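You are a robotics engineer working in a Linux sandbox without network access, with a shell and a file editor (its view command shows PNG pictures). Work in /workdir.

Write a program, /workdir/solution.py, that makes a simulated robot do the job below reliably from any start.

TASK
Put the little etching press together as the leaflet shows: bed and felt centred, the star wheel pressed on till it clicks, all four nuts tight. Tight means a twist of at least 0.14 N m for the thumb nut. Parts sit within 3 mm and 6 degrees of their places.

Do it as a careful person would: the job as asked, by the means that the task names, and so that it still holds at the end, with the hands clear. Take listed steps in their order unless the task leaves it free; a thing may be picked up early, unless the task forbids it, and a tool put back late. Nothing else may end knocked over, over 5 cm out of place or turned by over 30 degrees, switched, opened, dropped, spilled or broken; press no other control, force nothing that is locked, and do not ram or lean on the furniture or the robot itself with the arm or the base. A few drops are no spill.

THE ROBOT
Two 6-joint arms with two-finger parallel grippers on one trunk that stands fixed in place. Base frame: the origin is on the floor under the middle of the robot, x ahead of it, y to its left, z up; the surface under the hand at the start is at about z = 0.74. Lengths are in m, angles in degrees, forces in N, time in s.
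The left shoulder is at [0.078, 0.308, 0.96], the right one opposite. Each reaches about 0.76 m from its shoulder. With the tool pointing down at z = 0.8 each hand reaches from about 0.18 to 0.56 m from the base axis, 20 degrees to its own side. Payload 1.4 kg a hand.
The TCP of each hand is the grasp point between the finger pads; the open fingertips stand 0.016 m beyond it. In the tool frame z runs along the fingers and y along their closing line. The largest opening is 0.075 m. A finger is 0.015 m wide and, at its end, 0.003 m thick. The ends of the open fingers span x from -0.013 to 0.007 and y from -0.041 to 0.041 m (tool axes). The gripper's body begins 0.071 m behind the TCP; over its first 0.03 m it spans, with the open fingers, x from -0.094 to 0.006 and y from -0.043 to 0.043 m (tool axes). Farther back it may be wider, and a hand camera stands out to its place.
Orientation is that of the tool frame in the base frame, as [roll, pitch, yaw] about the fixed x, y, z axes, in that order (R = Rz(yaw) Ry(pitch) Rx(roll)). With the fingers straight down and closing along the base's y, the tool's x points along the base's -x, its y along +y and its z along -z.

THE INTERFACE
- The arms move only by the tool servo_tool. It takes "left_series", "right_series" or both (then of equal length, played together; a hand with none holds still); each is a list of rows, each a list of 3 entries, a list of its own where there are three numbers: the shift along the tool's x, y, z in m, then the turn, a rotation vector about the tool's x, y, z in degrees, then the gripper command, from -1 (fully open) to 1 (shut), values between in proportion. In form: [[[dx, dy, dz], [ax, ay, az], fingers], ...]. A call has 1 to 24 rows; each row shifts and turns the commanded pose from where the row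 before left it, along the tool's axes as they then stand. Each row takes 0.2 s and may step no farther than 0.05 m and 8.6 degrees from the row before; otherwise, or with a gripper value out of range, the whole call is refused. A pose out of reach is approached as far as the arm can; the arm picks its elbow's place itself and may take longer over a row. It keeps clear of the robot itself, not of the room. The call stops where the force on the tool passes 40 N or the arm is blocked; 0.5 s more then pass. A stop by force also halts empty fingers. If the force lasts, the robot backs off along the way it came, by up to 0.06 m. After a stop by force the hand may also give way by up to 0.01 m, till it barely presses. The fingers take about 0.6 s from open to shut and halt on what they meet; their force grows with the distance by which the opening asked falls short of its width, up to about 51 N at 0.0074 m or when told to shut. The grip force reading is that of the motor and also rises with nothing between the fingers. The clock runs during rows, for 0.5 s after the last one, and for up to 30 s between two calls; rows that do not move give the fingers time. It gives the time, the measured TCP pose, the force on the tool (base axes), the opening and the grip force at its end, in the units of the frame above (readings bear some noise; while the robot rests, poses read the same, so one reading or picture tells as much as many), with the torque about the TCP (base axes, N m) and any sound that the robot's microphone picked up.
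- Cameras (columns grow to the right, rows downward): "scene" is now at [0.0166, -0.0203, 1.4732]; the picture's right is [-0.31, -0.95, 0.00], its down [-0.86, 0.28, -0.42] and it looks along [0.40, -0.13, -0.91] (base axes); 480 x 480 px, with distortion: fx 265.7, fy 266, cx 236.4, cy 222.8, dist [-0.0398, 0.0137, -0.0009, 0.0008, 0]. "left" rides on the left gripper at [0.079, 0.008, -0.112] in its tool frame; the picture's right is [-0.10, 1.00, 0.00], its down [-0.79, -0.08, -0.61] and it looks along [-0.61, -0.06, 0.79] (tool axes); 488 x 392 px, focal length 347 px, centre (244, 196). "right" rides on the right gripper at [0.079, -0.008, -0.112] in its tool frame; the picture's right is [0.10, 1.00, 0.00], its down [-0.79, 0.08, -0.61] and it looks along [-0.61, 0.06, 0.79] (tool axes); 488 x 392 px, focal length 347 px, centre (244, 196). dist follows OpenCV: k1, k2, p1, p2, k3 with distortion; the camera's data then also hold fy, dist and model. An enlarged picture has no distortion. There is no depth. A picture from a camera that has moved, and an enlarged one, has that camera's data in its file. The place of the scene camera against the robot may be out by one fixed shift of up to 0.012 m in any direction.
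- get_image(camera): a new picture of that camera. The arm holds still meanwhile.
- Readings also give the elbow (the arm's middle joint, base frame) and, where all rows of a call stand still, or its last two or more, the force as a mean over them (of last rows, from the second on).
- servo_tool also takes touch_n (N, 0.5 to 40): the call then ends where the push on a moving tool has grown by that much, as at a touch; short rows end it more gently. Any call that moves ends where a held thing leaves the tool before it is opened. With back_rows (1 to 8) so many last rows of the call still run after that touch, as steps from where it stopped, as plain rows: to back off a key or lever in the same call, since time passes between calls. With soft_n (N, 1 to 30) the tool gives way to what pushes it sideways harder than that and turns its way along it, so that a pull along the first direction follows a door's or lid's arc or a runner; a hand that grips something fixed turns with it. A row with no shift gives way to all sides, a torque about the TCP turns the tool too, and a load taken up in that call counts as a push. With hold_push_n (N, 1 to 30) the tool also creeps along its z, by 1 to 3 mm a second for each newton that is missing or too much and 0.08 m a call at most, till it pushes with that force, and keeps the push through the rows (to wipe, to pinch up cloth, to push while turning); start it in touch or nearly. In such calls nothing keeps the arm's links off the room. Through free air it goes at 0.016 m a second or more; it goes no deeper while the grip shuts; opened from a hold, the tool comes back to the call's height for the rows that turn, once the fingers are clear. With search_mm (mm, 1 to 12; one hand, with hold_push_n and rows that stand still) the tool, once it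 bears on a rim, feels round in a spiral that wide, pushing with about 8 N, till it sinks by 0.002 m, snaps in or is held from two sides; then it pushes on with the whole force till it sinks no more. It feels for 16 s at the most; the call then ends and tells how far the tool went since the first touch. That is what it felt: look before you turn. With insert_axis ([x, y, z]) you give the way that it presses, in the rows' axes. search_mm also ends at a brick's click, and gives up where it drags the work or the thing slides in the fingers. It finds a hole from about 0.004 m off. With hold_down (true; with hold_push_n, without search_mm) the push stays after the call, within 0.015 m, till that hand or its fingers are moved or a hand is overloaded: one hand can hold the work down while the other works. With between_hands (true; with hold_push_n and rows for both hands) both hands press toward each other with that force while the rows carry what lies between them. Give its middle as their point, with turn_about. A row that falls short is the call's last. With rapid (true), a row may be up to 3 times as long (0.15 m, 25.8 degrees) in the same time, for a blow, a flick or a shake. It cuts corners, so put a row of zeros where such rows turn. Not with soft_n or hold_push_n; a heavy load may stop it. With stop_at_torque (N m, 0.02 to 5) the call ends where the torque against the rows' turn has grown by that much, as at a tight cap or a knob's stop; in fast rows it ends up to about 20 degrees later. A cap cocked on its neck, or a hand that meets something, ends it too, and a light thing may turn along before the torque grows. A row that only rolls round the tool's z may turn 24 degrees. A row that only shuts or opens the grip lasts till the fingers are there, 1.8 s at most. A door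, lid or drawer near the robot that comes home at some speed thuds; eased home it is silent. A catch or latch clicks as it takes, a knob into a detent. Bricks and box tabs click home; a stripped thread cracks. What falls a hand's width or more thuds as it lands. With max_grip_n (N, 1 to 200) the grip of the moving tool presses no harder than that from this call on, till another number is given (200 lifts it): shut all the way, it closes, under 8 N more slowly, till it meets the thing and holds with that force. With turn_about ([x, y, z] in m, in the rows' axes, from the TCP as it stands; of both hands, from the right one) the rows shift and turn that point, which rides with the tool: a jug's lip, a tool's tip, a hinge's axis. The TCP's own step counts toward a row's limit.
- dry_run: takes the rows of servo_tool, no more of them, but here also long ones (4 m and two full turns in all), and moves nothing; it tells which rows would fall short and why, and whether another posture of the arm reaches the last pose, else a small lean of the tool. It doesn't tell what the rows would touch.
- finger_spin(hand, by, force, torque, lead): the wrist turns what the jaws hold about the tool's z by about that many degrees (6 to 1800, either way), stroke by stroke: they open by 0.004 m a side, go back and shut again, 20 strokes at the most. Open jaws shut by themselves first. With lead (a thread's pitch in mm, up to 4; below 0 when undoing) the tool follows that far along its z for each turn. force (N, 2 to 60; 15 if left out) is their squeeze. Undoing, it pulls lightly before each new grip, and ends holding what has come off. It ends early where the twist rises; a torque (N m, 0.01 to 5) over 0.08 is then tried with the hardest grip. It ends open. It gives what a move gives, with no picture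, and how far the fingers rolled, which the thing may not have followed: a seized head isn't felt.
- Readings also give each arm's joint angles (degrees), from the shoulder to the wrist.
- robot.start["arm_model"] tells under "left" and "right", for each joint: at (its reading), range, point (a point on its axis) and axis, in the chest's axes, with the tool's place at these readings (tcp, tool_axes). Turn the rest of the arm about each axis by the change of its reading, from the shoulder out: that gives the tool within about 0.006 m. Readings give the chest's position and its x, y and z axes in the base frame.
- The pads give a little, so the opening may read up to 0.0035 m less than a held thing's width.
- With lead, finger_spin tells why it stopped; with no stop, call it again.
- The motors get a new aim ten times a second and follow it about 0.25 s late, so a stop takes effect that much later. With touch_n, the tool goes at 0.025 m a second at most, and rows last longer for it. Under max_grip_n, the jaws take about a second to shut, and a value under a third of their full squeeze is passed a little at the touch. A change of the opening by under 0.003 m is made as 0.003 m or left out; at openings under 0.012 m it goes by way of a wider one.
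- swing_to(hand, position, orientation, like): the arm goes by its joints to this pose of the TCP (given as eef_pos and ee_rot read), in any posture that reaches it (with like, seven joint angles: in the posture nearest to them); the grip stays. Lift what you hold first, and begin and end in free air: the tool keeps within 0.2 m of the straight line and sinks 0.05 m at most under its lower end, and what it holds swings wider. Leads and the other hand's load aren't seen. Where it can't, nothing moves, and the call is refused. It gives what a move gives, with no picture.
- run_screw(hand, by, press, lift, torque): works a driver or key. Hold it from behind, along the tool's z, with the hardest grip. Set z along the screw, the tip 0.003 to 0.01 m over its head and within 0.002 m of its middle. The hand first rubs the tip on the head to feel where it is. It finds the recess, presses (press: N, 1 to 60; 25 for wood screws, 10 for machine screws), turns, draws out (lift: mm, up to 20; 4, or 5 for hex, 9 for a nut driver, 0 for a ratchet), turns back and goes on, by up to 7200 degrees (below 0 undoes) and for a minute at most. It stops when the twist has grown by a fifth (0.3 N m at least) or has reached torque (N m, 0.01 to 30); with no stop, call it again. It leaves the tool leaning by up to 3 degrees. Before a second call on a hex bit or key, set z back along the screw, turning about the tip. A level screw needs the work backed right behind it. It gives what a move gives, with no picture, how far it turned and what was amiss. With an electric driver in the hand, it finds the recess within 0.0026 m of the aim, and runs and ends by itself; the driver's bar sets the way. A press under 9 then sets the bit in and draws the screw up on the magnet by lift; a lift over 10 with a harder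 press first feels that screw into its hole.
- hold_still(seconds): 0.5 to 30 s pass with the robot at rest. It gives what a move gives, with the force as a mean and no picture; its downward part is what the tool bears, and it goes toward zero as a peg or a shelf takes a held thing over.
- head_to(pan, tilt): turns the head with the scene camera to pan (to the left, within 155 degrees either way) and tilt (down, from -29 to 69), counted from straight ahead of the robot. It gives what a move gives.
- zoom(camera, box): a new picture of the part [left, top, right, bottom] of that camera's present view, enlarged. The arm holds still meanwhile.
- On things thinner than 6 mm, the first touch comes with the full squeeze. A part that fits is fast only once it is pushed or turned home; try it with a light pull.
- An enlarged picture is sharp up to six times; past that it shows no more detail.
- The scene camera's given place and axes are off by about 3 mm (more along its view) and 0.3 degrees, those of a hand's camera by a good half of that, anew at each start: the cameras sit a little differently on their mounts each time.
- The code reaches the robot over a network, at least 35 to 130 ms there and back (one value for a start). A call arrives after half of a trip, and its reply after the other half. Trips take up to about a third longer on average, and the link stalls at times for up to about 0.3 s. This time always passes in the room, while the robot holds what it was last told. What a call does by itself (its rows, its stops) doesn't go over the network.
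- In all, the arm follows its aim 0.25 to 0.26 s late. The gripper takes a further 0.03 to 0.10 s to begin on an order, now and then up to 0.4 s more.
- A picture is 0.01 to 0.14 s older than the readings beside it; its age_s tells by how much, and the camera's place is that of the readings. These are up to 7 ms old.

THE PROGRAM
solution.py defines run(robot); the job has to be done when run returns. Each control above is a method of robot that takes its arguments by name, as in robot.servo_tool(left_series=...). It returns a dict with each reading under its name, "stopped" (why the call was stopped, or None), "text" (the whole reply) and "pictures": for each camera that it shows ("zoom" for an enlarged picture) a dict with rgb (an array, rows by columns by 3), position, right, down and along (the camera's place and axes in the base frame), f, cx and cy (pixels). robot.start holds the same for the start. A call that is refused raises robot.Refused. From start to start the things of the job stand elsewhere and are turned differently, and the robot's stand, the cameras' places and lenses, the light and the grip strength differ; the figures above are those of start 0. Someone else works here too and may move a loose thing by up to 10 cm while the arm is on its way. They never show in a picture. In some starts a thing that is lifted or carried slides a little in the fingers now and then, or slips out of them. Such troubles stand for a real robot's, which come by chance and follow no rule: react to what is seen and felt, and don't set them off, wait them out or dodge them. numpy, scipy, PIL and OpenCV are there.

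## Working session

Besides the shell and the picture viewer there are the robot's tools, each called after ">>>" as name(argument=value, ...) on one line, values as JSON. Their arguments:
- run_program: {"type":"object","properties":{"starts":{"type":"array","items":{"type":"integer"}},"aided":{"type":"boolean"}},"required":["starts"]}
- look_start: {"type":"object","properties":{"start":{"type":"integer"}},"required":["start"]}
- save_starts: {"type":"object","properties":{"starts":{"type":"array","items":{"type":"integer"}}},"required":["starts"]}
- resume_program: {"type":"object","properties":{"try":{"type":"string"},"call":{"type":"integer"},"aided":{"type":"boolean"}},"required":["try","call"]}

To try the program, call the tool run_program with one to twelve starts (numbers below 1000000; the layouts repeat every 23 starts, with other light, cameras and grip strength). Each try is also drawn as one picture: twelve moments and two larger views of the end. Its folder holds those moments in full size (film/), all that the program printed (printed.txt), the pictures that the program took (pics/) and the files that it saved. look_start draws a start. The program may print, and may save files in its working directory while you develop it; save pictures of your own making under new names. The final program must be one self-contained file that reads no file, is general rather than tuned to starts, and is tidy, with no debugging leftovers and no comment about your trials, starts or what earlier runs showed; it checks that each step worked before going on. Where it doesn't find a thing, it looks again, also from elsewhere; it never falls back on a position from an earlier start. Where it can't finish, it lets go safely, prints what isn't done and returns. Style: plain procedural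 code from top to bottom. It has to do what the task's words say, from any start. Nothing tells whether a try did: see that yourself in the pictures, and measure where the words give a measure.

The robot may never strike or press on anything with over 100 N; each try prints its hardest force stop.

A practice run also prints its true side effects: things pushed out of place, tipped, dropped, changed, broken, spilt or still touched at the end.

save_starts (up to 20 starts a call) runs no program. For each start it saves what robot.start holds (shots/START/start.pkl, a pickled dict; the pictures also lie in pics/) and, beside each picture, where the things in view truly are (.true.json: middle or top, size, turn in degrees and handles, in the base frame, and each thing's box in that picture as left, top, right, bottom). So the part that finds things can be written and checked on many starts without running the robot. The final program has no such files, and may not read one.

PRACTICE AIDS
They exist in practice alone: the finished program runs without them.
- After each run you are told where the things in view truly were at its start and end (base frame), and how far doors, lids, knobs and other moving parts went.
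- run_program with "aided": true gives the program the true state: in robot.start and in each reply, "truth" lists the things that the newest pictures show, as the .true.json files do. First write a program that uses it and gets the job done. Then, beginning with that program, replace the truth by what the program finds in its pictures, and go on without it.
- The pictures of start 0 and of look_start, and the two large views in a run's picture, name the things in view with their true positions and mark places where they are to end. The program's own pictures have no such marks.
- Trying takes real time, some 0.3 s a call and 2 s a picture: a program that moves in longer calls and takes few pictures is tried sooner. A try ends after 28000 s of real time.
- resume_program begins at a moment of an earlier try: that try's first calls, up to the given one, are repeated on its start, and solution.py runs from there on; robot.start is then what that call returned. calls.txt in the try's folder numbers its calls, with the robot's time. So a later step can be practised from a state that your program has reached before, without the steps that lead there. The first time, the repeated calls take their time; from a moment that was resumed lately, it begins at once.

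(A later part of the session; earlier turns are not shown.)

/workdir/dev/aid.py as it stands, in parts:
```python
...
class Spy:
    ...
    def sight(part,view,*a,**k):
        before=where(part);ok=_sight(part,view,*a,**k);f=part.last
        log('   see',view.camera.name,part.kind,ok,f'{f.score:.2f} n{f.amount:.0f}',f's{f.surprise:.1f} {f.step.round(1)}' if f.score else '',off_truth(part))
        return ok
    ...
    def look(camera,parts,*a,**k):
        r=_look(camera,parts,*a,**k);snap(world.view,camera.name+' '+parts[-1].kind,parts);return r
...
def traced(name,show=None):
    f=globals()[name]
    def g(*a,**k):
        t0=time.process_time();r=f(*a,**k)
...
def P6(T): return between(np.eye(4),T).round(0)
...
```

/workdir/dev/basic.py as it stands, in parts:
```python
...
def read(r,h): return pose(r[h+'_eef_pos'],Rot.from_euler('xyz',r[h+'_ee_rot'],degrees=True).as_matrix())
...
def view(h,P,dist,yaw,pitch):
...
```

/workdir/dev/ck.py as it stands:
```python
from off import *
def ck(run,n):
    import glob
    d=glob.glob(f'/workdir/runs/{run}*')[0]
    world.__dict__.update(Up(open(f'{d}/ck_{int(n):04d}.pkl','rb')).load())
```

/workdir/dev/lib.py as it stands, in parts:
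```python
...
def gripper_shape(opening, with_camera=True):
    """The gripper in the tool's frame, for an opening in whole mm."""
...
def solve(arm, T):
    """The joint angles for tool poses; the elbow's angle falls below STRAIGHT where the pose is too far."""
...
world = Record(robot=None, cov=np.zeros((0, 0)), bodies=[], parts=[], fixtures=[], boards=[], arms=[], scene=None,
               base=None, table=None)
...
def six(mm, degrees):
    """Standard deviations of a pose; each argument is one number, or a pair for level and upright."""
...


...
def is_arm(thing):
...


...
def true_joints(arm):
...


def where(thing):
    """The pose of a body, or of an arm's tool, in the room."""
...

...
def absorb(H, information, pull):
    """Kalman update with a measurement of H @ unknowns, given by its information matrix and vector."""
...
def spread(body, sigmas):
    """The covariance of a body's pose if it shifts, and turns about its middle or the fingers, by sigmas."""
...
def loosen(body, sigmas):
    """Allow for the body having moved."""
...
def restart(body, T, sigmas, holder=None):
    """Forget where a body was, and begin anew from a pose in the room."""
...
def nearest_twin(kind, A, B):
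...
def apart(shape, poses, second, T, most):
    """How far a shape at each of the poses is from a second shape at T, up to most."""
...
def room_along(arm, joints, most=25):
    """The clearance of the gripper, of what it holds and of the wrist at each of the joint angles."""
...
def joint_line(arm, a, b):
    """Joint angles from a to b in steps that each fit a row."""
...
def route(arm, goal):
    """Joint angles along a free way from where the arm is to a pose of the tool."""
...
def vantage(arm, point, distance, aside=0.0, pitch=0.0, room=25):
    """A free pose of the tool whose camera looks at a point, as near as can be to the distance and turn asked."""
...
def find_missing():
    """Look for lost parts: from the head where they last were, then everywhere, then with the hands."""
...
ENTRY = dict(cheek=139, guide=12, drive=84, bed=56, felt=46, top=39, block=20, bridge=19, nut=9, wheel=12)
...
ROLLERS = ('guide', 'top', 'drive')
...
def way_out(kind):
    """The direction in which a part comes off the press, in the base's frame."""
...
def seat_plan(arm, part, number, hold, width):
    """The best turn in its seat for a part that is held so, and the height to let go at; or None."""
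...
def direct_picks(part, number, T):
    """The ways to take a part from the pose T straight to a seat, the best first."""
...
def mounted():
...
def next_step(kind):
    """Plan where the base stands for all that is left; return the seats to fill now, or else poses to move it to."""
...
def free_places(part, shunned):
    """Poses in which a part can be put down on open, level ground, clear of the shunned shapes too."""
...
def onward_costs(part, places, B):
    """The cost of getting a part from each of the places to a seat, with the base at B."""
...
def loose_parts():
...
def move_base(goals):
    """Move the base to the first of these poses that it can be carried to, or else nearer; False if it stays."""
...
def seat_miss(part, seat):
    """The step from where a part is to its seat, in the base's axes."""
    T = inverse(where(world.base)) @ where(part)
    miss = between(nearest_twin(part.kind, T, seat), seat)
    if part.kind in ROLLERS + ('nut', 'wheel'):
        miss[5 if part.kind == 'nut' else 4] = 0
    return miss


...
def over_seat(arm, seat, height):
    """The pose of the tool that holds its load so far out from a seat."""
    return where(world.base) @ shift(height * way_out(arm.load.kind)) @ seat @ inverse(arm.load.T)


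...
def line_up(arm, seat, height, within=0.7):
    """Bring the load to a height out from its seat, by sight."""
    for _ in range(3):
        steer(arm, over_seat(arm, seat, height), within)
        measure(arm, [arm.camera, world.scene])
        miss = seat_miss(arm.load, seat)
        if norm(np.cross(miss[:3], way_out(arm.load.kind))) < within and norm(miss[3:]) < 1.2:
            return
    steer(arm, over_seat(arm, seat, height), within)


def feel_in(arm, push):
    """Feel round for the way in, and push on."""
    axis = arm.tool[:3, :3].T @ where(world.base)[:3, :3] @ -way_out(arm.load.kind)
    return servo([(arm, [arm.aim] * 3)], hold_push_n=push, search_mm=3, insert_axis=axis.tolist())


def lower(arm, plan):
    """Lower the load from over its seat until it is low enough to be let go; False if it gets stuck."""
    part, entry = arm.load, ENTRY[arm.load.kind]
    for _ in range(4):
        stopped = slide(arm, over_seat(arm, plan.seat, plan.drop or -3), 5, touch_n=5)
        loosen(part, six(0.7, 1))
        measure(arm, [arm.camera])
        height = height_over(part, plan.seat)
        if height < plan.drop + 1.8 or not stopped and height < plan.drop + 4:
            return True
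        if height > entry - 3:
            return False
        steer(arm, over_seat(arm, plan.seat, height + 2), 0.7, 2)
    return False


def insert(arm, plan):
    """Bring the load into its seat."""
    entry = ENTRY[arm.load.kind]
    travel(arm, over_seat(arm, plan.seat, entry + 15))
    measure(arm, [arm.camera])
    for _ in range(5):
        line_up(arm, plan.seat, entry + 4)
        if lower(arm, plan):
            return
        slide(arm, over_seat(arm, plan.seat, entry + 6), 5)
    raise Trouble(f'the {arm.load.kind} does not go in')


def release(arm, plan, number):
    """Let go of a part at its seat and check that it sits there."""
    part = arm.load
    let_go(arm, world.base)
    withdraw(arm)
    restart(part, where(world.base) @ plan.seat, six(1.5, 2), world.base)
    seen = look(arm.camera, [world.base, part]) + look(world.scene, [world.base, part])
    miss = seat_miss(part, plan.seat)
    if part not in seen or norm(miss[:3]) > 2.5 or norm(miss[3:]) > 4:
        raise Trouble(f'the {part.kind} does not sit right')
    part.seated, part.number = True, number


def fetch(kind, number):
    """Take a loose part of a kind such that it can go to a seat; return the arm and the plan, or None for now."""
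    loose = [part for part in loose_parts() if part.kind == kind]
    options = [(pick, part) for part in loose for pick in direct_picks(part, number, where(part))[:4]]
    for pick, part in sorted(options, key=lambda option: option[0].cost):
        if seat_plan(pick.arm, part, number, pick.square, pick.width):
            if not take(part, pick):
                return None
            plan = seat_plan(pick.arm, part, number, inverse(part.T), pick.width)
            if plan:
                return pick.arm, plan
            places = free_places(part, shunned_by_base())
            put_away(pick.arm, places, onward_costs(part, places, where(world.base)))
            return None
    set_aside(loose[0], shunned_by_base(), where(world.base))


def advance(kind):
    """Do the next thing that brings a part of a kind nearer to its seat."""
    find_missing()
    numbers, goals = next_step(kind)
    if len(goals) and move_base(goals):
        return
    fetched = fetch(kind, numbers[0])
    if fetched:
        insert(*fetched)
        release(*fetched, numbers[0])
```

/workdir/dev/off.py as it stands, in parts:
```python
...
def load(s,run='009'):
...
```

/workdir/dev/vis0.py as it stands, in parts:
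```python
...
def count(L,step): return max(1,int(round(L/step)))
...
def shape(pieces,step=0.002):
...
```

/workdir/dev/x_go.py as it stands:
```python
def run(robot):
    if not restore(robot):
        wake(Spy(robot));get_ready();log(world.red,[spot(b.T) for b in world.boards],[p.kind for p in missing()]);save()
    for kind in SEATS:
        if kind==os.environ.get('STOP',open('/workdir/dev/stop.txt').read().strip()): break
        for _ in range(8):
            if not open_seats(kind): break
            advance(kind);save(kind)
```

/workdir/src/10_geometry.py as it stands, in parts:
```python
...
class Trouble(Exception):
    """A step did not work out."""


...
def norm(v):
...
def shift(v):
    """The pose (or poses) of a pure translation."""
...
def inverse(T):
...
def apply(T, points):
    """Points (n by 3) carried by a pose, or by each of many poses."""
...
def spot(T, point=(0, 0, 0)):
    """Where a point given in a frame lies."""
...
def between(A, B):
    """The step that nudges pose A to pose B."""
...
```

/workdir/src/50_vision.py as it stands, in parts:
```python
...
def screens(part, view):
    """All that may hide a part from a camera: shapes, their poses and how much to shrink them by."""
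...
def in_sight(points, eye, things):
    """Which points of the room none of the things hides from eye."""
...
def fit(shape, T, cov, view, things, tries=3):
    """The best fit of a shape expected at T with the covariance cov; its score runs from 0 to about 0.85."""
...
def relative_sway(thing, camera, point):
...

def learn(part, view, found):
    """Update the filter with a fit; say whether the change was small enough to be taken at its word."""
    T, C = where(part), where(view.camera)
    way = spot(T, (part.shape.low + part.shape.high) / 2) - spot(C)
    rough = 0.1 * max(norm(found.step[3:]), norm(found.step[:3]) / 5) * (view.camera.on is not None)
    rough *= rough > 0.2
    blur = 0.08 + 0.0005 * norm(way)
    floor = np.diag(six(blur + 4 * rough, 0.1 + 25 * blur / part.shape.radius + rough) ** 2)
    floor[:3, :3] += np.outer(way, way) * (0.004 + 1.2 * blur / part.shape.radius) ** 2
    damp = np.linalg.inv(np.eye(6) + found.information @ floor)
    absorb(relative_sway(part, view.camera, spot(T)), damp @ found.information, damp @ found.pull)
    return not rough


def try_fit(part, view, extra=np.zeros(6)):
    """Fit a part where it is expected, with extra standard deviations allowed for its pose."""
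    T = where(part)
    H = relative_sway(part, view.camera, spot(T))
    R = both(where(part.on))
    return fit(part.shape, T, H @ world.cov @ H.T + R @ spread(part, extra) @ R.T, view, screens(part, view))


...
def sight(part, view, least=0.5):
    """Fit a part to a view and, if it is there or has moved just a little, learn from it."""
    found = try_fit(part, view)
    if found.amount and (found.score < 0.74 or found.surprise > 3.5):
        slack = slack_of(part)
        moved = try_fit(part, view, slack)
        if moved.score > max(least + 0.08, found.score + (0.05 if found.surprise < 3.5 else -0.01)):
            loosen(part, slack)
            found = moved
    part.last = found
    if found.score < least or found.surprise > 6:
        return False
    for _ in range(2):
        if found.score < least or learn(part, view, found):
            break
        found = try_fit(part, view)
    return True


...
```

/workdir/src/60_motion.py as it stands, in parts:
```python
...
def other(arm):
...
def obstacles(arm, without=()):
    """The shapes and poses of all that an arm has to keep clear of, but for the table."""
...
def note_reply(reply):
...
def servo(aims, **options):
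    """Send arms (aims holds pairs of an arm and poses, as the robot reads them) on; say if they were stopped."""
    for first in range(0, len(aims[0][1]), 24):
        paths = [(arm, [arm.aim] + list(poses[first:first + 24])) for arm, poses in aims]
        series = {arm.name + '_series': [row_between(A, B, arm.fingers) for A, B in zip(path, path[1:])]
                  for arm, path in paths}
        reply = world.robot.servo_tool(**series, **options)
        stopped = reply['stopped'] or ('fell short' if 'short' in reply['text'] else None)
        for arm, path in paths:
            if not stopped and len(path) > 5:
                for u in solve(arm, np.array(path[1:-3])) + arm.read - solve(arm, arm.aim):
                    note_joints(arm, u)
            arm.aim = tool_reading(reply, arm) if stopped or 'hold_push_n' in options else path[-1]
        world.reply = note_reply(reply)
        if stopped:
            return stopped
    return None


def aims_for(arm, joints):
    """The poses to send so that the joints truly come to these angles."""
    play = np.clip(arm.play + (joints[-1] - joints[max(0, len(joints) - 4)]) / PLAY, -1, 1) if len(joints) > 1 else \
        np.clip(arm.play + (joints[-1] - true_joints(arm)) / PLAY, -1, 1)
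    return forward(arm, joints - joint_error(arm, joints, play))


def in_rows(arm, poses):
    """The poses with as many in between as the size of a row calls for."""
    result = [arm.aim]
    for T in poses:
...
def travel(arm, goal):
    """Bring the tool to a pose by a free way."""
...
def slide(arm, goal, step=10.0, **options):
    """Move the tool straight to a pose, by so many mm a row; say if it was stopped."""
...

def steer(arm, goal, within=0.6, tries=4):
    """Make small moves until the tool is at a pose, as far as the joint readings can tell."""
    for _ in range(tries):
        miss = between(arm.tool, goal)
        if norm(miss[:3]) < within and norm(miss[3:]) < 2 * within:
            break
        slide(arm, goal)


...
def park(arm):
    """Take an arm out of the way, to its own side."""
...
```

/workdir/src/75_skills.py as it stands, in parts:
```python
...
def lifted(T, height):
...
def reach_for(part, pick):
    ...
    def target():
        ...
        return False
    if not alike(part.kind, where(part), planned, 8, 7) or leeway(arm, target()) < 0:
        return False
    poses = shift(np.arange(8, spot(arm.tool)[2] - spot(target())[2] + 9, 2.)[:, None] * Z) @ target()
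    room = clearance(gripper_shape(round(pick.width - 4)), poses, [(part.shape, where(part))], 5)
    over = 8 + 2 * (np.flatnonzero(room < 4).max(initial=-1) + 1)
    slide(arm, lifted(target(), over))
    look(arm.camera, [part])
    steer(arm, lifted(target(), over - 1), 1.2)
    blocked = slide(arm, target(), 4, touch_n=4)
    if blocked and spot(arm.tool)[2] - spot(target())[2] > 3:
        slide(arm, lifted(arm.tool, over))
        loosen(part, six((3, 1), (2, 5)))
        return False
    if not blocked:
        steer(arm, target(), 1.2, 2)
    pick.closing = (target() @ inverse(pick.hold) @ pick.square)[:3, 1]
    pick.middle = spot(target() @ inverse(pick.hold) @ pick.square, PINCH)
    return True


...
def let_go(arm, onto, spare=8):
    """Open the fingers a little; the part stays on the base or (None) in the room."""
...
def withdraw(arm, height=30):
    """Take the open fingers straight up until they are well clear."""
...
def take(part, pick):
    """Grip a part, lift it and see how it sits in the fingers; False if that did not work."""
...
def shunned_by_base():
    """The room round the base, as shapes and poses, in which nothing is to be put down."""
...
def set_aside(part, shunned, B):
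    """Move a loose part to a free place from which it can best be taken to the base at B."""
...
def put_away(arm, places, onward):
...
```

```bash
cd /workdir && cut -c1-150 runs/027_start0/printed.txt | head -42
```

```text
still [-0.71  1.48  0.43  0.28  0.31 -0.18] [ 29.6  18.8 100.2  46.3  89.9   1.8] [ 29.54  18.7  100.47  45.98   0.28   1.41] [-0.6, -0.6, 0.6]
still [-0.71  1.48  0.43  0.28  0.31 -0.18] [ 29.6  18.8 100.2  46.3  89.9   1.8] [ 29.54  18.7  100.47  45.98   0.28   1.41] [-1.6, -1.7, 0.3]
still [-0.71  1.48  0.43  0.28  0.31 -0.18] [ 29.6  18.8 100.2  46.3  89.9   1.8] [ 29.54  18.7  100.47  45.98   0.28   1.41] [-1.8, -1.7, 0.1]
still [-0.71  1.48  0.43  0.28  0.31 -0.18] [ 29.6  18.8 100.2  46.3  89.9   1.8] [ 29.54  18.7  100.47  45.98   0.28   1.41] [-2.2, -1.2, -0.8]
still [-0.71  1.48  0.33  0.28  0.31 -0.18] [ 29.6  18.8 100.2  46.3  89.9   1.8] [ 29.54  18.7  100.47  45.98   0.28   1.41] [-2.7, -0.9, 0.7]
z.5 [-0.51  1.88  0.43  0.32  0.23 -0.18] [ 29.6  18.8 100.3  46.1  89.9   1.8] [ 29.54  18.73 100.55  45.87   0.28   1.41] [1.0, -0.4, 1.4]
z.5 [-1.01  0.38 -0.57  0.28  0.31 -0.18] [ 29.5  18.8 100.7  45.9  89.9   1.7] [ 29.54  18.76 100.63  45.77   0.28   1.41] [0.8, 0.5, 0.4]
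z.5 [-0.91  0.78 -0.17  0.28  0.31 -0.18] [ 29.5  18.8 100.7  45.8  89.9   1.7] [ 29.54  18.79 100.71  45.66   0.28   1.41] [-0.1, -0.7, 1.4]
z.5 [-1.51  1.38 -0.07  0.28  0.31 -0.08] [ 29.7  18.8 100.8  45.8  90.    1.7] [ 29.54  18.82 100.78  45.55   0.28   1.41] [1.1, 0.0, 0.9]
z.5 [-1.51  1.38  0.43  0.28  0.31 -0.08] [ 29.7  18.8 100.8  45.8  90.    1.7] [ 29.54  18.85 100.86  45.44   0.28   1.41] [0.5, 0.0, 1.1]
z.5 [-1.41  1.38  0.63  0.32  0.23 -0.08] [ 29.7  18.8 100.9  45.6  90.    1.7] [ 29.54  18.88 100.94  45.34   0.28   1.41] [1.3, -0.3, 0.6]
z.5 [-1.31  1.48  1.03  0.32  0.23 -0.08] [ 29.7  18.8 100.9  45.5  90.    1.7] [ 29.54  18.91 101.02  45.23   0.28   1.41] [0.6, 0.2, -0.3]
z.5 [-1.41  1.38  1.53  0.32  0.23 -0.08] [ 29.7  18.8 100.9  45.5  90.    1.7] [ 29.54  18.94 101.09  45.12   0.28   1.41] [0.1, 0.6, 1.1]
z.5 [-1.41  1.08  1.13  0.28  0.31 -0.08] [ 29.6  18.8 101.1  45.4  90.    1.7] [ 29.54  18.97 101.17  45.01   0.28   1.41] [0.0, 0.2, 1.9]
z.5 [-1.41  1.08  1.53  0.28  0.31 -0.08] [ 29.6  18.8 101.1  45.3  90.    1.7] [ 29.54  19.   101.25  44.91   0.28   1.41] [0.2, -0.9, 0.8]
z.5 [-1.41  0.98  2.03  0.28  0.31 -0.08] [ 29.6  18.8 101.1  45.3  90.    1.7] [ 29.54  19.03 101.33  44.8    0.28   1.41] [0.8, -0.6, 0.9]
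z.5 [-0.71  0.08  2.13  0.32  0.23 -0.18] [ 29.4  18.9 101.1  45.2  90.    1.6] [ 29.54  19.06 101.4   44.69   0.28   1.41] [0.1, 0.1, 1.2]
y.5 [-0.51  0.38  1.63  0.32  0.23 -0.18] [ 29.5  19.  101.1  45.1  90.    1.6] [ 29.61  19.11 101.33  44.71   0.3    1.47] [-0.6, -0.3, 0.9]
y.5 [-0.71  0.68  1.13  0.28  0.31  0.02] [ 29.6  19.1 101.   45.1  90.    1.6] [ 29.68  19.17 101.26  44.73   0.31   1.54] [-3.3, -1.7, -0.6]
y.5 [-0.71  0.18  1.13  0.28  0.31  0.02] [ 29.7  19.1 101.1  45.1  90.    1.6] [ 29.75  19.22 101.19  44.75   0.33   1.6 ] [-0.6, -0.8, -0.5]
y.5 [-0.51 -0.02  0.93  0.32  0.23  0.02] [ 29.7  19.1 101.1  45.   90.    1.6] [ 29.81  19.27 101.12  44.77   0.35   1.67] [0.3, -0.7, 1.6]
y.5 [-0.81 -0.22  0.63  0.24  0.18 -0.01] [ 29.8  19.2 101.1  45.   90.    1.7] [ 29.88  19.32 101.05  44.79   0.37   1.73] [0.7, 0.2, 0.0]
y.5 [-0.81 -0.22  0.13  0.19  0.27  0.09] [ 29.8  19.3 101.   45.   90.    1.7] [ 29.95  19.37 100.98  44.8    0.38   1.8 ] [-3.5, -2.8, -0.9]
y.5 [-0.71 -0.42  0.03  0.19  0.27  0.09] [ 29.8  19.3 101.   45.   90.    1.7] [ 30.02  19.43 100.91  44.82   0.4    1.86] [-3.3, -1.4, -0.1]
y.5 [-0.61 -0.92  0.03  0.19  0.27  0.09] [ 29.8  19.3 101.   45.   90.    1.7] [ 30.08  19.48 100.84  44.84   0.42   1.93] [-2.3, -1.7, 0.2]
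y.5 [-1.21 -0.42  0.33  0.19  0.27  0.29] [ 30.   19.3 101.   45.   90.    1.7] [ 30.15  19.53 100.77  44.86   0.43   1.99] [-1.4, -1.3, 0.1]
y.5 [-1.21 -0.92  0.33  0.19  0.27  0.29] [ 30.   19.3 101.   45.   90.1   1.7] [ 30.22  19.58 100.69  44.88   0.45   2.06] [-0.9, -2.5, 0.1]
y.5 [-1.31 -1.02 -0.17  0.19  0.27  0.39] [ 30.1  19.5 100.9  45.   90.1   1.7] [ 30.28  19.63 100.62  44.9    0.47   2.12] [-4.0, -1.5, 0.7]
y.5 [-0.31 -0.82  0.33  0.24  0.18  0.39] [ 30.2  19.5 100.7  45.   90.1   1.7] [ 30.35  19.69 100.55  44.92   0.49   2.19] [-3.1, -1.9, -0.2]
z5x.4 [-0.81 -0.22  1.63  0.15  0.14  0.47] [ 30.3  19.6 100.7  44.9  90.1   1.7] [ 30.35  19.81 100.85  44.49   0.49   2.19] [-0.6, -0.4, 1.3]
z5x.4 [-1.21  0.58  1.03  0.15  0.14  0.57] [ 30.4  19.8 101.1  44.3  90.2   1.7] [ 30.35  19.94 101.15  44.07   0.49   2.19] [0.0, -0.1, 0.5]
z5x.4 [-0.31  0.48  0.03  0.15  0.14  0.57] [ 30.4  20.1 101.4  43.8  90.2   1.7] [ 30.35  20.07 101.45  43.64   0.49   2.19] [0.5, 0.3, 1.1]
z5x.4 [-1.11 -0.42 -0.57  0.11  0.22  0.47] [ 30.3  20.1 101.9  43.3  90.2   1.7] [ 30.35  20.21 101.74  43.21   0.49   2.19] [0.3, 0.8, 1.6]
z5x.4 [-0.61 -0.62  0.23  0.15  0.14  0.37] [ 30.2  20.2 102.1  42.9  90.2   1.7] [ 30.35  20.34 102.03  42.79   0.49   2.19] [-0.3, 0.7, 1.2]
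z5x.4 [-0.01 -0.62 -0.27  0.15  0.14  0.37] [ 30.2  20.4 102.4  42.3  90.2   1.7] [ 30.35  20.48 102.32  42.36   0.49   2.19] [-0.9, -0.4, 1.4]
z5x.4 [ 0.09 -0.32  0.43  0.15  0.14  0.47] [ 30.2  20.6 102.5  42.1  90.2   1.7] [ 30.35  20.63 102.6   41.94   0.49   2.19] [-0.4, -0.1, 0.5]
z5x.4 [0.59 0.18 0.23 0.15 0.14 0.37] [ 30.2  20.9 102.7  41.6  90.2   1.7] [ 30.35  20.77 102.88  41.51   0.49   2.19] [-0.6, 0.5, 1.2]
updown [0.59 0.18 1.43 0.2  0.05 0.37] [ 30.2  20.8 102.4  41.9  90.2   1.7] [ 30.35  20.77 102.88  41.51   0.49   2.19] [-0.5, 0.5, 1.0]
updown [ 0.59 -0.42 -0.07  0.15  0.14  0.37] [ 30.2  20.8 102.7  41.6  90.2   1.7] [ 30.35  20.77 102.88  41.51   0.49   2.19] [-1.0, -0.4, 1.3]
updown [-0.31 -0.02  0.03  0.15  0.14  0.47] [ 30.3  20.8 102.9  41.5  90.2   1.7] [ 30.35  20.77 102.88  41.51   0.49   2.19] [0.1, 0.1, 1.3]
updown [0.49 0.68 1.53 0.2  0.05 0.47] [ 30.3  20.8 102.5  41.9  90.2   1.7] [ 30.35  20.77 102.88  41.51   0.49   2.19] [-1.2, 0.1, 2.1]
updown [0.29 0.18 1.23 0.2  0.05 0.47] [ 30.3  20.7 102.6  41.8  90.2   1.7] [ 30.35  20.77 102.88  41.51   0.49   2.19] [-0.4, 0.3, 1.1]
```

```bash
cd /workdir && python3 - <<'E'
import re
def sub(f,a,b,n=1):
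    s=open(f).read();assert s.count(a)>=1,(f,a);open(f,'w').write(s.replace(a,b) if n==0 else s.replace(a,b,n))
f='src/50_vision.py'
sub(f,'''def learn(part, view, found):
    """Update the filter with a fit; say whether the change was small enough to be taken at its word."""
    T, C = where(part), where(view.camera)
    way = spot(T, (part.shape.low + part.shape.high) / 2) - spot(C)
    rough = 0.1 * max(norm(found.step[3:]), norm(found.step[:3]) / 5) * (view.camera.on is not None)
    rough *= rough > 0.2
    blur = 0.08 + 0.0005 * norm(way)
    floor = np.diag(six(blur + 4 * rough, 0.1 + 25 * blur / part.shape.radius + rough) ** 2)
    floor[:3, :3] += np.outer(way, way) * (0.004 + 1.2 * blur / part.shape.radius) ** 2
    damp = np.linalg.inv(np.eye(6) + found.information @ floor)
    absorb(relative_sway(part, view.camera, spot(T)), damp @ found.information, damp @ found.pull)
    return not rough
''','''def fit_error(part, view, rough=0.0):
    """The covariance of what even the best fit of a part gets wrong; it is largest along the line of sight."""
    way = spot(where(part), (part.shape.low + part.shape.high) / 2) - spot(where(view.camera))
    blur = 0.08 + 0.0005 * norm(way)
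    cov = np.diag(six(blur + 4 * rough, 0.1 + 25 * blur / part.shape.radius + rough) ** 2)
    cov[:3, :3] += np.outer(way, way) * (0.004 + 1.2 * blur / part.shape.radius) ** 2
    return cov


def learn(part, view, found):
    """Update the filter with a fit; say whether the change was small enough to be taken at its word."""
    rough = 0.1 * max(norm(found.step[3:]), norm(found.step[:3]) / 5) * (view.camera.on is not None)
    rough *= rough > 0.2
    damp = np.linalg.inv(np.eye(6) + found.information @ fit_error(part, view, rough))
    absorb(relative_sway(part, view.camera, spot(where(part))), damp @ found.information, damp @ found.pull)
    return not rough
''')
sub(f,'''    return fit(part.shape, T, H @ world.cov @ H.T + R @ spread(part, extra) @ R.T, view, screens(part, view))''',
'''    cov = H @ world.cov @ H.T + R @ spread(part, extra) @ R.T + fit_error(part, view) / 2
    return fit(part.shape, T, cov, view, screens(part, view))''')
sub(f,'''    if found.amount and (found.score < 0.74 or found.surprise > 3.5):''','''    if found.amount > 45 and (found.score < 0.74 or found.surprise > 3.5):''')
sub(f,'''    if found.score < least or found.surprise > 6:
        return False''','''    if found.score < least or found.surprise > (6 if found.amount > 45 else 3) or found.amount < 25:
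        return False''')
f='src/10_geometry.py'
sub(f,'''    """A step did not work out."""
''','''    """A step did not work out."""
''')
f='src/60_motion.py'
sub(f,'''        world.reply = note_reply(reply)
        if stopped:
            return stopped
    return None
''','''        world.reply = note_reply(reply)
        for arm, _ in paths:
            if arm.load and arm.load is not world.base and arm.opening < arm.gripped - 6:
                lose_load(arm)
        if stopped:
            return stopped
    return None


def lose_load(arm):
    """Note that the part has slipped out of the fingers."""
    part, arm.load = arm.load, None
    restart(part, where(part), six(30, 30))
    part.found = False
    raise Trouble(f'the {part.kind} slipped out of the {arm.name} hand')
''')
sub(f,'''def steer(arm, goal, within=0.6, tries=4):''','''def steer(arm, goal, within=0.8, tries=2):''')
f='src/75_skills.py'
sub(f,"steer(arm, lifted(target(), over - 1), 1.2)","steer(arm, lifted(target(), over - 1), 1.2, 3)")
sub(f,"steer(arm, target(), 1.2, 2)","steer(arm, target(), 1.2)")
E
cat > src/85_seat.py <<'E'


# ---------------------------------------------------------------- bringing parts to their seats

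def seat_miss(part, seat):
    """The step from where a part is to its seat, in the base's axes."""
    T = inverse(where(world.base)) @ where(part)
    miss = between(nearest_twin(part.kind, T, seat), seat)
    if part.kind in ROLLERS + ('nut', 'wheel'):
        miss[5 if part.kind == 'nut' else 4] = 0
    return miss


def height_over(part, seat):
    return -seat_miss(part, seat)[:3] @ way_out(part.kind)


def off_line(part, seat):
    """How far a part is to the side of the line along which it goes to its seat."""
    return norm(np.cross(seat_miss(part, seat)[:3], way_out(part.kind)))


def over_seat(arm, seat, height):
    """The pose of the tool that holds its load so far out from a seat."""
    return where(world.base) @ shift(height * way_out(arm.load.kind)) @ seat @ inverse(arm.load.T)


def measure(part, seat, cameras):
    """Look at a part, its seat and the press around that; say whether the part was seen."""
    points = np.concatenate([apply(T, part.shape.corners) for T in (where(part), where(world.base) @ seat)])
    near = [other_part for other_part in mounted() if other_part is not part and other_part.kind in ('cheek', 'drive', 'bridge')]
    return any([part in look(camera, [world.base] + near + [part], points, 25) for camera in cameras])


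def best_view(arm, part):
    """A free pose of the tool from which its camera sees most of a part."""
    points, views = apply(where(part), part.shape.probes), []
    for aside, pitch in itertools.product((0, -45, 45), (-20, 5, 30)):
        try:
            tool = vantage(arm, points.mean(0), 200 + part.shape.radius, aside, pitch)
        except Trouble:
            continue
        seen = in_sight(points, spot(tool @ arm.camera.T), [(shape, T, 0.5) for shape, T in obstacles(arm, [part])])
        views.append((seen.mean() - norm(spot(tool) - points.mean(0)) / 2000, tool))
    return max(views, key=lambda view: view[0])[1] if views else None


def second_look(arm, part, seat):
    """Have an empty hand look at a part and its seat from the side; say whether the part was seen."""
    tool = best_view(arm, part)
    if tool is None:
        return False
    travel(arm, tool)
    seen = measure(part, seat, [arm.camera])
    park(arm)
    return seen


def line_up(arm, seat, height):
    """Bring the load to a height out from its seat, by sight."""
    steer(arm, over_seat(arm, seat, height + 3), 1.5)
    measure(arm.load, seat, [arm.camera, world.scene])
    slide(arm, over_seat(arm, seat, height))
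    steer(arm, over_seat(arm, seat, height))


def feel_in(arm, push, wide=3):
    """Feel round for the way in, and push on."""
    axis = arm.tool[:3, :3].T @ where(world.base)[:3, :3] @ -way_out(arm.load.kind)
    return servo([(arm, [arm.aim] * 3)], hold_push_n=push, search_mm=wide, insert_axis=axis.tolist())


def lower(arm, plan):
    """Lower the load from over its seat until it is low enough to be let go; False if it gets stuck."""
    part, reached = arm.load, np.inf
    for _ in range(6):
        stopped = slide(arm, over_seat(arm, plan.seat, plan.drop or -3), 5, touch_n=5)
        loosen(part, six(0.5, 0.7))
        measure(part, plan.seat, [arm.camera, world.scene])
        height = height_over(part, plan.seat)
        if height < plan.drop + 1.8 or not stopped and height < plan.drop + 4:
            return True
        if height > reached - 2:
            return False
        reached = height
        if stopped:
            feel_in(arm, 10)
            loosen(part, six(1, 2))
            measure(part, plan.seat, [arm.camera, world.scene])
    return False


def insert(arm, plan):
    """Bring the load into its seat."""
    part, entry = arm.load, ENTRY[arm.load.kind]
    travel(arm, over_seat(arm, plan.seat, entry + 15))
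    measure(part, plan.seat, [arm.camera, world.scene])
    for attempt in range(4):
        if attempt:
            slide(arm, over_seat(arm, plan.seat, entry + 10), 5)
            second_look(other(arm), part, plan.seat)
        line_up(arm, plan.seat, entry + 4)
        if lower(arm, plan):
            return
    raise Trouble(f'the {part.kind} does not go in')


def release(arm, plan, number):
    """Let go of a part at its seat and check that it sits there."""
    part = arm.load
    let_go(arm, world.base)
    withdraw(arm)
    restart(part, where(world.base) @ plan.seat, six(1.5, 2), world.base)
    seen = measure(part, plan.seat, [arm.camera, world.scene]) or second_look(arm, part, plan.seat)
    miss = seat_miss(part, plan.seat)
    if not seen or norm(miss[:3]) > 2.5 or norm(miss[3:]) > 4:
        raise Trouble(f'the {part.kind} does not sit right')
    part.seated, part.number = True, number


def fetch(kind, number):
    """Take a loose part of a kind such that it can go to a seat; return the arm and the plan, or None for now."""
    loose = [part for part in loose_parts() if part.kind == kind]
    options = [(pick, part) for part in loose for pick in direct_picks(part, number, where(part))[:4]]
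    for pick, part in sorted(options, key=lambda option: option[0].cost):
        if seat_plan(pick.arm, part, number, pick.square, pick.width):
            if not take(part, pick):
                return None
            plan = seat_plan(pick.arm, part, number, inverse(part.T), pick.width)
            if plan:
                return pick.arm, plan
            places = free_places(part, shunned_by_base())
            put_away(pick.arm, places, onward_costs(part, places, where(world.base)))
            return None
    set_aside(loose[0], shunned_by_base(), where(world.base))


def advance(kind):
    """Do the next thing that brings a part of a kind nearer to its seat."""
    find_missing()
    numbers, goals = next_step(kind)
    if len(goals) and move_base(goals):
        return
    fetched = fetch(kind, numbers[0])
    if fetched:
        insert(*fetched)
        release(*fetched, numbers[0])
E
python3 - <<'E'
s=open('/workdir/dev/aid.py').read()
s+='''    traced('feel_in',lambda r,a,*k:f'{r and r[:60]} F {a.force} miss {seat_miss(a.load,world.seat_now).round(1)}')
    traced('measure',lambda r,p,s,c:(setattr(world,'seat_now',s),f'{r} {p.kind} miss {seat_miss(p,s).round(1)} in hand {P6(p.T) if is_arm(p.on) else ""}')[1])
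'''
open('/workdir/dev/aid.py','w').write(s)
E
echo wheel > dev/stop.txt; python3 build.py dev/x_go.py
```

```text
2427 lines
```

>>> run_program(starts=[0])

```text
start 0: the program crashed; ended at 73 s after 33 calls; force stops 0; side effects: none; picture: runs/028_start0/film.png
truly, at the start (base frame, m): press base middle [0.382, -0.159, 0.817], turned -4.0 degrees; side cheek middle [0.555, 0.17, 0.805], turned -90.0 degrees; pressure block middle [0.381, 0.218, 0.763], turned 144.0 degrees; bridge bar middle [0.475, 0.17, 0.762], turned -90.0 degrees; guide roller middle [0.4, 0.08, 0.756], turned -90.0 degrees; side cheek middle [0.555, 0.06, 0.805], turned -90.0 degrees; pressure block middle [0.295, 0.095, 0.763], turned -94.0 degrees; bridge bar middle [0.475, 0.06, 0.762], turned -90.0 degrees; guide roller middle [0.4, 0.028, 0.756], turned -90.0 degrees; long drive roller middle [0.38, -0.327, 0.764], turned -93.0 degrees; black top roller middle [0.389, -0.389, 0.764], turned -93.0 degrees; press bed middle [0.56, -0.415, 0.762], turned -93.0 degrees; press felt middle [0.476, -0.441, 0.759], turned -93.0 degrees; star wheel middle [0.321, -0.507, 0.765], turned 99.0 degrees; thumb nut middle [0.297, 0.223, 0.756], turned 25.0 degrees; thumb nut middle [0.295, 0.171, 0.756], turned -135.0 degrees
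truly, at the end (base frame, m): press base middle [0.382, -0.159, 0.817], turned -4.0 degrees; side cheek middle [0.555, 0.17, 0.805], turned -90.0 degrees; pressure block middle [0.381, 0.218, 0.763], turned 144.0 degrees; bridge bar middle [0.475, 0.17, 0.762], turned -90.0 degrees; guide roller middle [0.4, 0.08, 0.756], turned -90.0 degrees; side cheek middle [0.555, 0.06, 0.805], turned -90.0 degrees; pressure block middle [0.295, 0.095, 0.763], turned -94.0 degrees; bridge bar middle [0.475, 0.06, 0.762], turned -90.0 degrees; guide roller middle [0.4, 0.028, 0.756], turned -90.0 degrees; long drive roller middle [0.38, -0.327, 0.764], turned -93.0 degrees; black top roller middle [0.389, -0.389, 0.764], turned -93.0 degrees; press bed middle [0.56, -0.415, 0.762], turned -93.0 degrees; press felt middle [0.476, -0.441, 0.759], turned -93.0 degrees; star wheel middle [0.321, -0.507, 0.765], turned 99.0 degrees; thumb nut middle [0.297, 0.223, 0.756], turned 25.0 degrees; thumb nut middle [0.295, 0.171, 0.756], turned -135.0 degrees
0.63 n130 s4.4 [-0.2 -2.7  0.5 -1.5  0.7 -2.5] 
[28 t61]    see right top True 0.76 n102 s3.7 [  7.2  -2.  -11.2  -0.   -2.6  -0. ] 
[28 t61]    see right block True 0.64 n82 s1.6 [ 1.1  6.4 -6.   0.2 -0.3 -0.4] 
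[30 t66]    see right base True 0.79 n898 s2.2 [ 1.4  0.8 -1.4  0.4 -0.1  0.1] 
[33 t73]    see right base True 0.72 n878 s1.3 [ 1.9  1.9  1.3  0.1 -0.3 -0. ] 
[33 t73]    see right bridge True 0.82 n64 s1.5 [ 3.   2.  -3.   0.1 -0.1  0. ] 
[33 t73]    see right guide True 0.73 n83 s1.8 [ 1.9  1.9 -2.8  0.  -0.  -0.1] 
[33 t73] [[33.12 33.12]
 [ 0.   39.25]] [array([ 435.22, -409.51,  740.  ]), array([430.89, 117.44, 740.  ])] []
[33 t73] checkpoint 
[33 t73] next_step cheek [0, 1] [array([338., -80.,   0.]), array([368., -80.,   0.])] cpu24
Traceback (most recent call last):
  File "solution.py", line 2426, in run
    advance(kind);save(kind)
    ~~~~~~~^^^^^^
  File "solution.py", line 2317, in advance
    if len(goals) and move_base(goals):
                      ~~~~~~~~~^^^^^^^
  File "solution.py", line 2173, in move_base
    clear_and_haul(picks, path, np.concatenate([lifted(path, CARRY_HEIGHT - 4), path[-1:]]))
    ~~~~~~~~~~~~~~^^^^^^^^^^^^^^^^^^^^^^^^^^^^^^^^^^^^^^^^^^^^^^^^^^^^^^^^^^^^^^^^^^^^^^^^^^
  File "solution.py", line 2163, in clear_and_haul
    return set_aside(part, [(FOOTPRINTS[1], T) for T in path], path[-1])
  File "solution.py", line 2019, in set_aside
    return take(part, pick) and put_away(pick.arm, places, onward)
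           ~~~~^^^^^^^^^^^^
  File "solution.py", line 1987, in take
    if not grip(part, pick):
           ~~~~^^^^^^^^^^^^
  File "solution.py", line 2403, in g
    t0=time.process_time();r=f(*a,**k)
                             ~^^^^^^^^
  File "solution.py", line 1954, in grip
    if not reach_for(part, pick):
           ~~~~~~~~~^^^^^^^^^^^^
  File "solution.py", line 1925, in reach_for
    travel(arm, hover_above(arm, target(), opening))
    ~~~~~~^^^^^^^^^^^^^^^^^^^^^^^^^^^^^^^^^^^^^^^^^^
  File "solution.py", line 1310, in travel
    poses = in_rows(arm, aims_for(arm, route(arm, goal)))
                                       ~~~~~^^^^^^^^^^^
  File "solution.py", line 1237, in route
    raise Trouble(f'no free way for the {arm.name} arm')
<run_path>.Trouble: no free way for the right arm
```

```bash
cd /workdir && cat dev/off.py | head -30; cat > /tmp/d.py <<'E'
import sys;sys.path.insert(0,'/workdir/dev')
from ck import *
import off
ck('028',33)
G=route.__globals__
def fake(arm,goal):
    print('goal',P6(goal),solve(arm,goal),'start',true_joints(arm),arm.fingers)
    print(room_along(arm,np.array([true_joints(arm),solve(arm,goal)])))
    u=joint_line(arm,true_joints(arm),solve(arm,goal));print(room_along(arm,u))
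    try: route(arm,goal)
    except Trouble as t: print(t)
    o=other(arm);print(P6(o.tool))
    for shape,T in obstacles(arm): print(spot(T).round(),apart(gripper_shape(40),goal[None],shape,T,40),end='|')
    raise SystemExit
G['travel']=fake
G['use']=lambda a:0
advance('cheek')
E
python3 /tmp/d.py
```

```text
from lib import *
exec(open('/workdir/dev/aid.py').read())
import lib
def reset():
    world.cov=np.zeros((0,0))
    for k in ('bodies','parts','fixtures','boards','arms'): setattr(world,k,[])
    world.base=None
def load(s,run='009'):
    st,tiles,truth,reply,wide=pickle.load(open(f'/workdir/runs/{run}_start{s}/cap.pkl','rb'))
    reset()
    class R: start=st
    wake(R);note_reply(reply)
    T={}
    for tl in truth:
        for t in tl or []: T[(t['name'],tuple(t['centre']))]=t
    return tiles,list(T.values()),wide
def mosaic(tiles,f=1200):
    spans=np.array([[(np.array(c)-[t['cx'],t['cy']])/t['f']*f for c in ([0,0],t['rgb'].shape[1::-1])] for t in tiles])
    low=np.floor(spans[:,0].min(0));size=np.ceil(spans[:,1].max(0)-low).astype(int)
    rgb=np.zeros((size[1],size[0],3),np.uint8)
    for t,(a,b) in zip(tiles,spans-low):
        k=f/t['f'];i,j=np.ceil(a+2).astype(int),np.floor(b-2).astype(int)
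        M=np.array([[k,0,0],[0,k,0]]);M[:,2]=a-i+0.5*k-0.5
        rgb[i[1]:j[1],i[0]:j[0]]=cv2.warpAffine(t['rgb'],M,tuple(map(int,j-i)),flags=cv2.INTER_CUBIC,borderMode=cv2.BORDER_REPLICATE)
    return make_view(world.scene,rgb,f,-low)
if __name__=='__main__':
    ims=[]
    for s in (3,16):
        tiles,truth,wide=load(s);v=mosaic(tiles);print(v.size,[round(t['f']) for t in tiles],[t['name'] for t in truth]);ims.append(cv2.resize(v.rgb,None,fx=.65,fy=.65,interpolation=cv2.INTER_AREA))
    sheet(ims,'/tmp/a.png',1)
goal [ 389.  -48.  783.   25. -178.    0.] [35.41 51.13 76.6  52.31  0.03 19.75] start [23.26 16.37 98.11 73.02 -7.11 42.45] -0.09333333333333327
[25.  4.]
[22. 20. 23. 23. 12.  0. -5. -5. -3.  4.]
no free way for the right arm
[ 201.  498. 1009.  -58.  161.    4.]
[ 374. -158.  744.] [13.]|[548. 173. 749.] [40.]|[548.  63. 749.] [40.]|[ 556. -416.  758.] [40.]|[468.  62. 761.] [40.]|[469. 174. 758.] [40.]|[ 472. -444.  755.] [40.]|[391.  83. 756.] [40.]|[391.  31. 756.] [38.]|[ 385. -326.  762.] [40.]|[ 384. -390.  761.] [40.]|[ 314. -508.  749.] [40.]|[373. 221. 763.] [40.]|[286.  97. 763.] [40.]|[286. 173. 756.] [40.]|[288. 226. 756.] [40.]|[468. 247. 749.] [40.]|[390. -48. 747.] [12.]|[ 435. -410.  740.] [40.]|[431. 117. 740.] [21.]|[0. 0. 0.] [40.]|[0. 0. 0.] [40.]|[0. 0. 0.] [40.]|[0. 0. 0.] [40.]|[0. 0. 0.] [40.]|[0. 0. 0.] [40.]|[ 201.  498. 1009.] [40.]|[ 72. 316. 960.] [40.]|[  58.  298. 1223.] [40.]|[ 206.  500. 1253.] [40.]|[0. 0. 0.] [40.]|
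```

```bash
cd /workdir && cat dev/plan.py; echo ----; cat dev/plan2.py | head -40
```

```text
from off import *
from col import truth_pose
import json,glob
STAND={0:(0,0),1:(0,50),7:(50,50),13:(50,100),10:(100,100),2:(100,150),16:(150,150),4:(100,200),3:(100,250)}
def scene(s,yaw=0):
    reset();st=pickle.load(open('/workdir/shots/0/start.pkl','rb'))
    class R: start=st
    wake(R)
    for a in world.arms:
        a.read=solve(a,shift([200,500*a.side,1010])@pointing(40*a.side,10));a.tool=forward(a,a.read)
    d=np.r_[STAND[s],0];world.d=d
    for c in ((440,110),(445,-410)): world.boards.append(add_body(shift(np.r_[c,TABLE]+d),six(1,1),shape=make_shape([box(-150,150,-120,120,0,9)],4)))
    world.fixtures.append(Record(shape=make_shape([box(630,1000,-420,30,740,1020)],50),T=shift(d),on=None,found=True))
    world.rim=np.array([[245,-900,740],[245,700,740],[1000,700,740],[1000,-900,740.]])+d;world.table=ConvexHull(world.rim[:,:2]).equations
    def P(k,x,y,z,yaw):
        p=add_body(shift(np.r_[x,y,z]+d)@turn(Z,yaw),six(1,1),kind=k,shape=SHAPES[k],found=True,seated=False,number=None);world.parts.append(p);return p
    world.base=P('base',450,-150,744,yaw)
    for y in (60,170): P('cheek',555,y,749,90)
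    for y in (28,80): P('guide',400,y,756,90)
    P('drive',382,-327,764,-90);P('wheel',335,-480,749,45);P('bed',552,-415,762,90);P('felt',470,-445,759.5,90);P('top',385,-389,764,90)
    P('block',381,218,763,144);P('block',395,140,763,90)
    for y in (60,170): P('bridge',475,y,762,90)
    for x,y in ((297,223),(295,171),(438,120),(330,60)): P('nut',x,y,756,0)
if __name__=='__main__':
  for k in SEATS:
    t0=time.time();n=len(grasps(k).costs);print(k,n,[len(ways(k,i).costs) for i in range(len(SEATS[k]))],np.round(ways(k,0).costs.min(),1),round(time.time()-t0),end='; ',flush=True)
  print()
  for a in sys.argv[1:]:
    s,yaw=map(int,a.split(':'));scene(s,yaw);t0=time.time();world.stances=stances();world.stance_costs={};o=[f'{len(world.stances)}']
    for kind in SEATS:
      while open_seats(kind):
        now,B=next_step(kind)
        if not now: world.base.T=B;o.append(f"MOVE({B[0,3]:.0f},{B[1,3]:.0f},{np.arctan2(B[1,0],B[0,0])/RAD:.0f}) {time.time()-t0:.0f}s");continue
        n=now[0];p=[p for p in parts_of(kind) if not p.seated][0]
        c=direct_picks(p,n,where(p))
        if c: c=c[0];q=seat_plan(c.arm,p,n,c.square,c.width);o.append(f"{kind} {c.arm.name[0]}{c.cost:.0f}"+(f" d{q.drop:.0f}" if q and q.drop else '' if q else ' NOSEAT'))
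        else:
            pl=free_places(p,[]);ow=onward_costs(p,pl,where(world.base));c=detour_picks(p,pl,ow) if len(pl) else [];o.append(f"{kind} VIA({len(pl)}) "+(f"{c[0].arm.name[0]}{c[0].cost:.0f}" if c else 'NONE'))
        p.T=SEATS[kind][n];p.on=world.base;p.seated=True;p.number=n
    print(s,STAND[s],' | '.join(o),f'{time.time()-t0:.0f}s',flush=True)
----
from plan import *
def pulled(p,deg,arm=65):
    p.T=p.T@shift([-arm,0,0])@turn(Z,deg)@shift([arm,0,0])
for s in map(int,sys.argv[1:]):
  for yaw in (15,0,-20,-45,-70,-90):
    scene(s);d=world.d;R=turn(Z,yaw);ext=np.abs(apply(R,SHAPES['base'].corners)).max(0)
    world.base.T=shift([245-20+ext[0]+d[0],np.clip(0,d[1]-290+max(ext[1],80)+12,d[1]-10-12-ext[1]),740])@R;o=[];t0=time.time()
    if d[0]>0: pulled(parts_of('bed')[0],16)
    if d[0]>100: pulled(parts_of('felt')[0],14,45)
    for kind in ('cheek','guide','drive','wheel','bed','felt','top','block','bridge'):
        seats=sorted(SEATS[kind],key=lambda S:S[1,3])
        for p,seat in zip(parts_of(kind),seats):
            c=direct_plan(p,seat,where(p))
            o.append(f"{kind[:3]} "+(f"{c.arm.name[0]}{c.cost:.0f}" if c else '--'))
            p.T=where(world.base)@seat
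    lw=[max(leeway(a,shift(spot(where(world.base)@S)+[0,0,10])@pointing(heading_to(a,spot(where(world.base)@S))+np.array([0,90.]))).min() for a in world.arms) for S in SEATS['nut']]
    print(s,yaw,spot(world.base.T)[:2].round(),' '.join(o),np.round(lw),flush=True)
```

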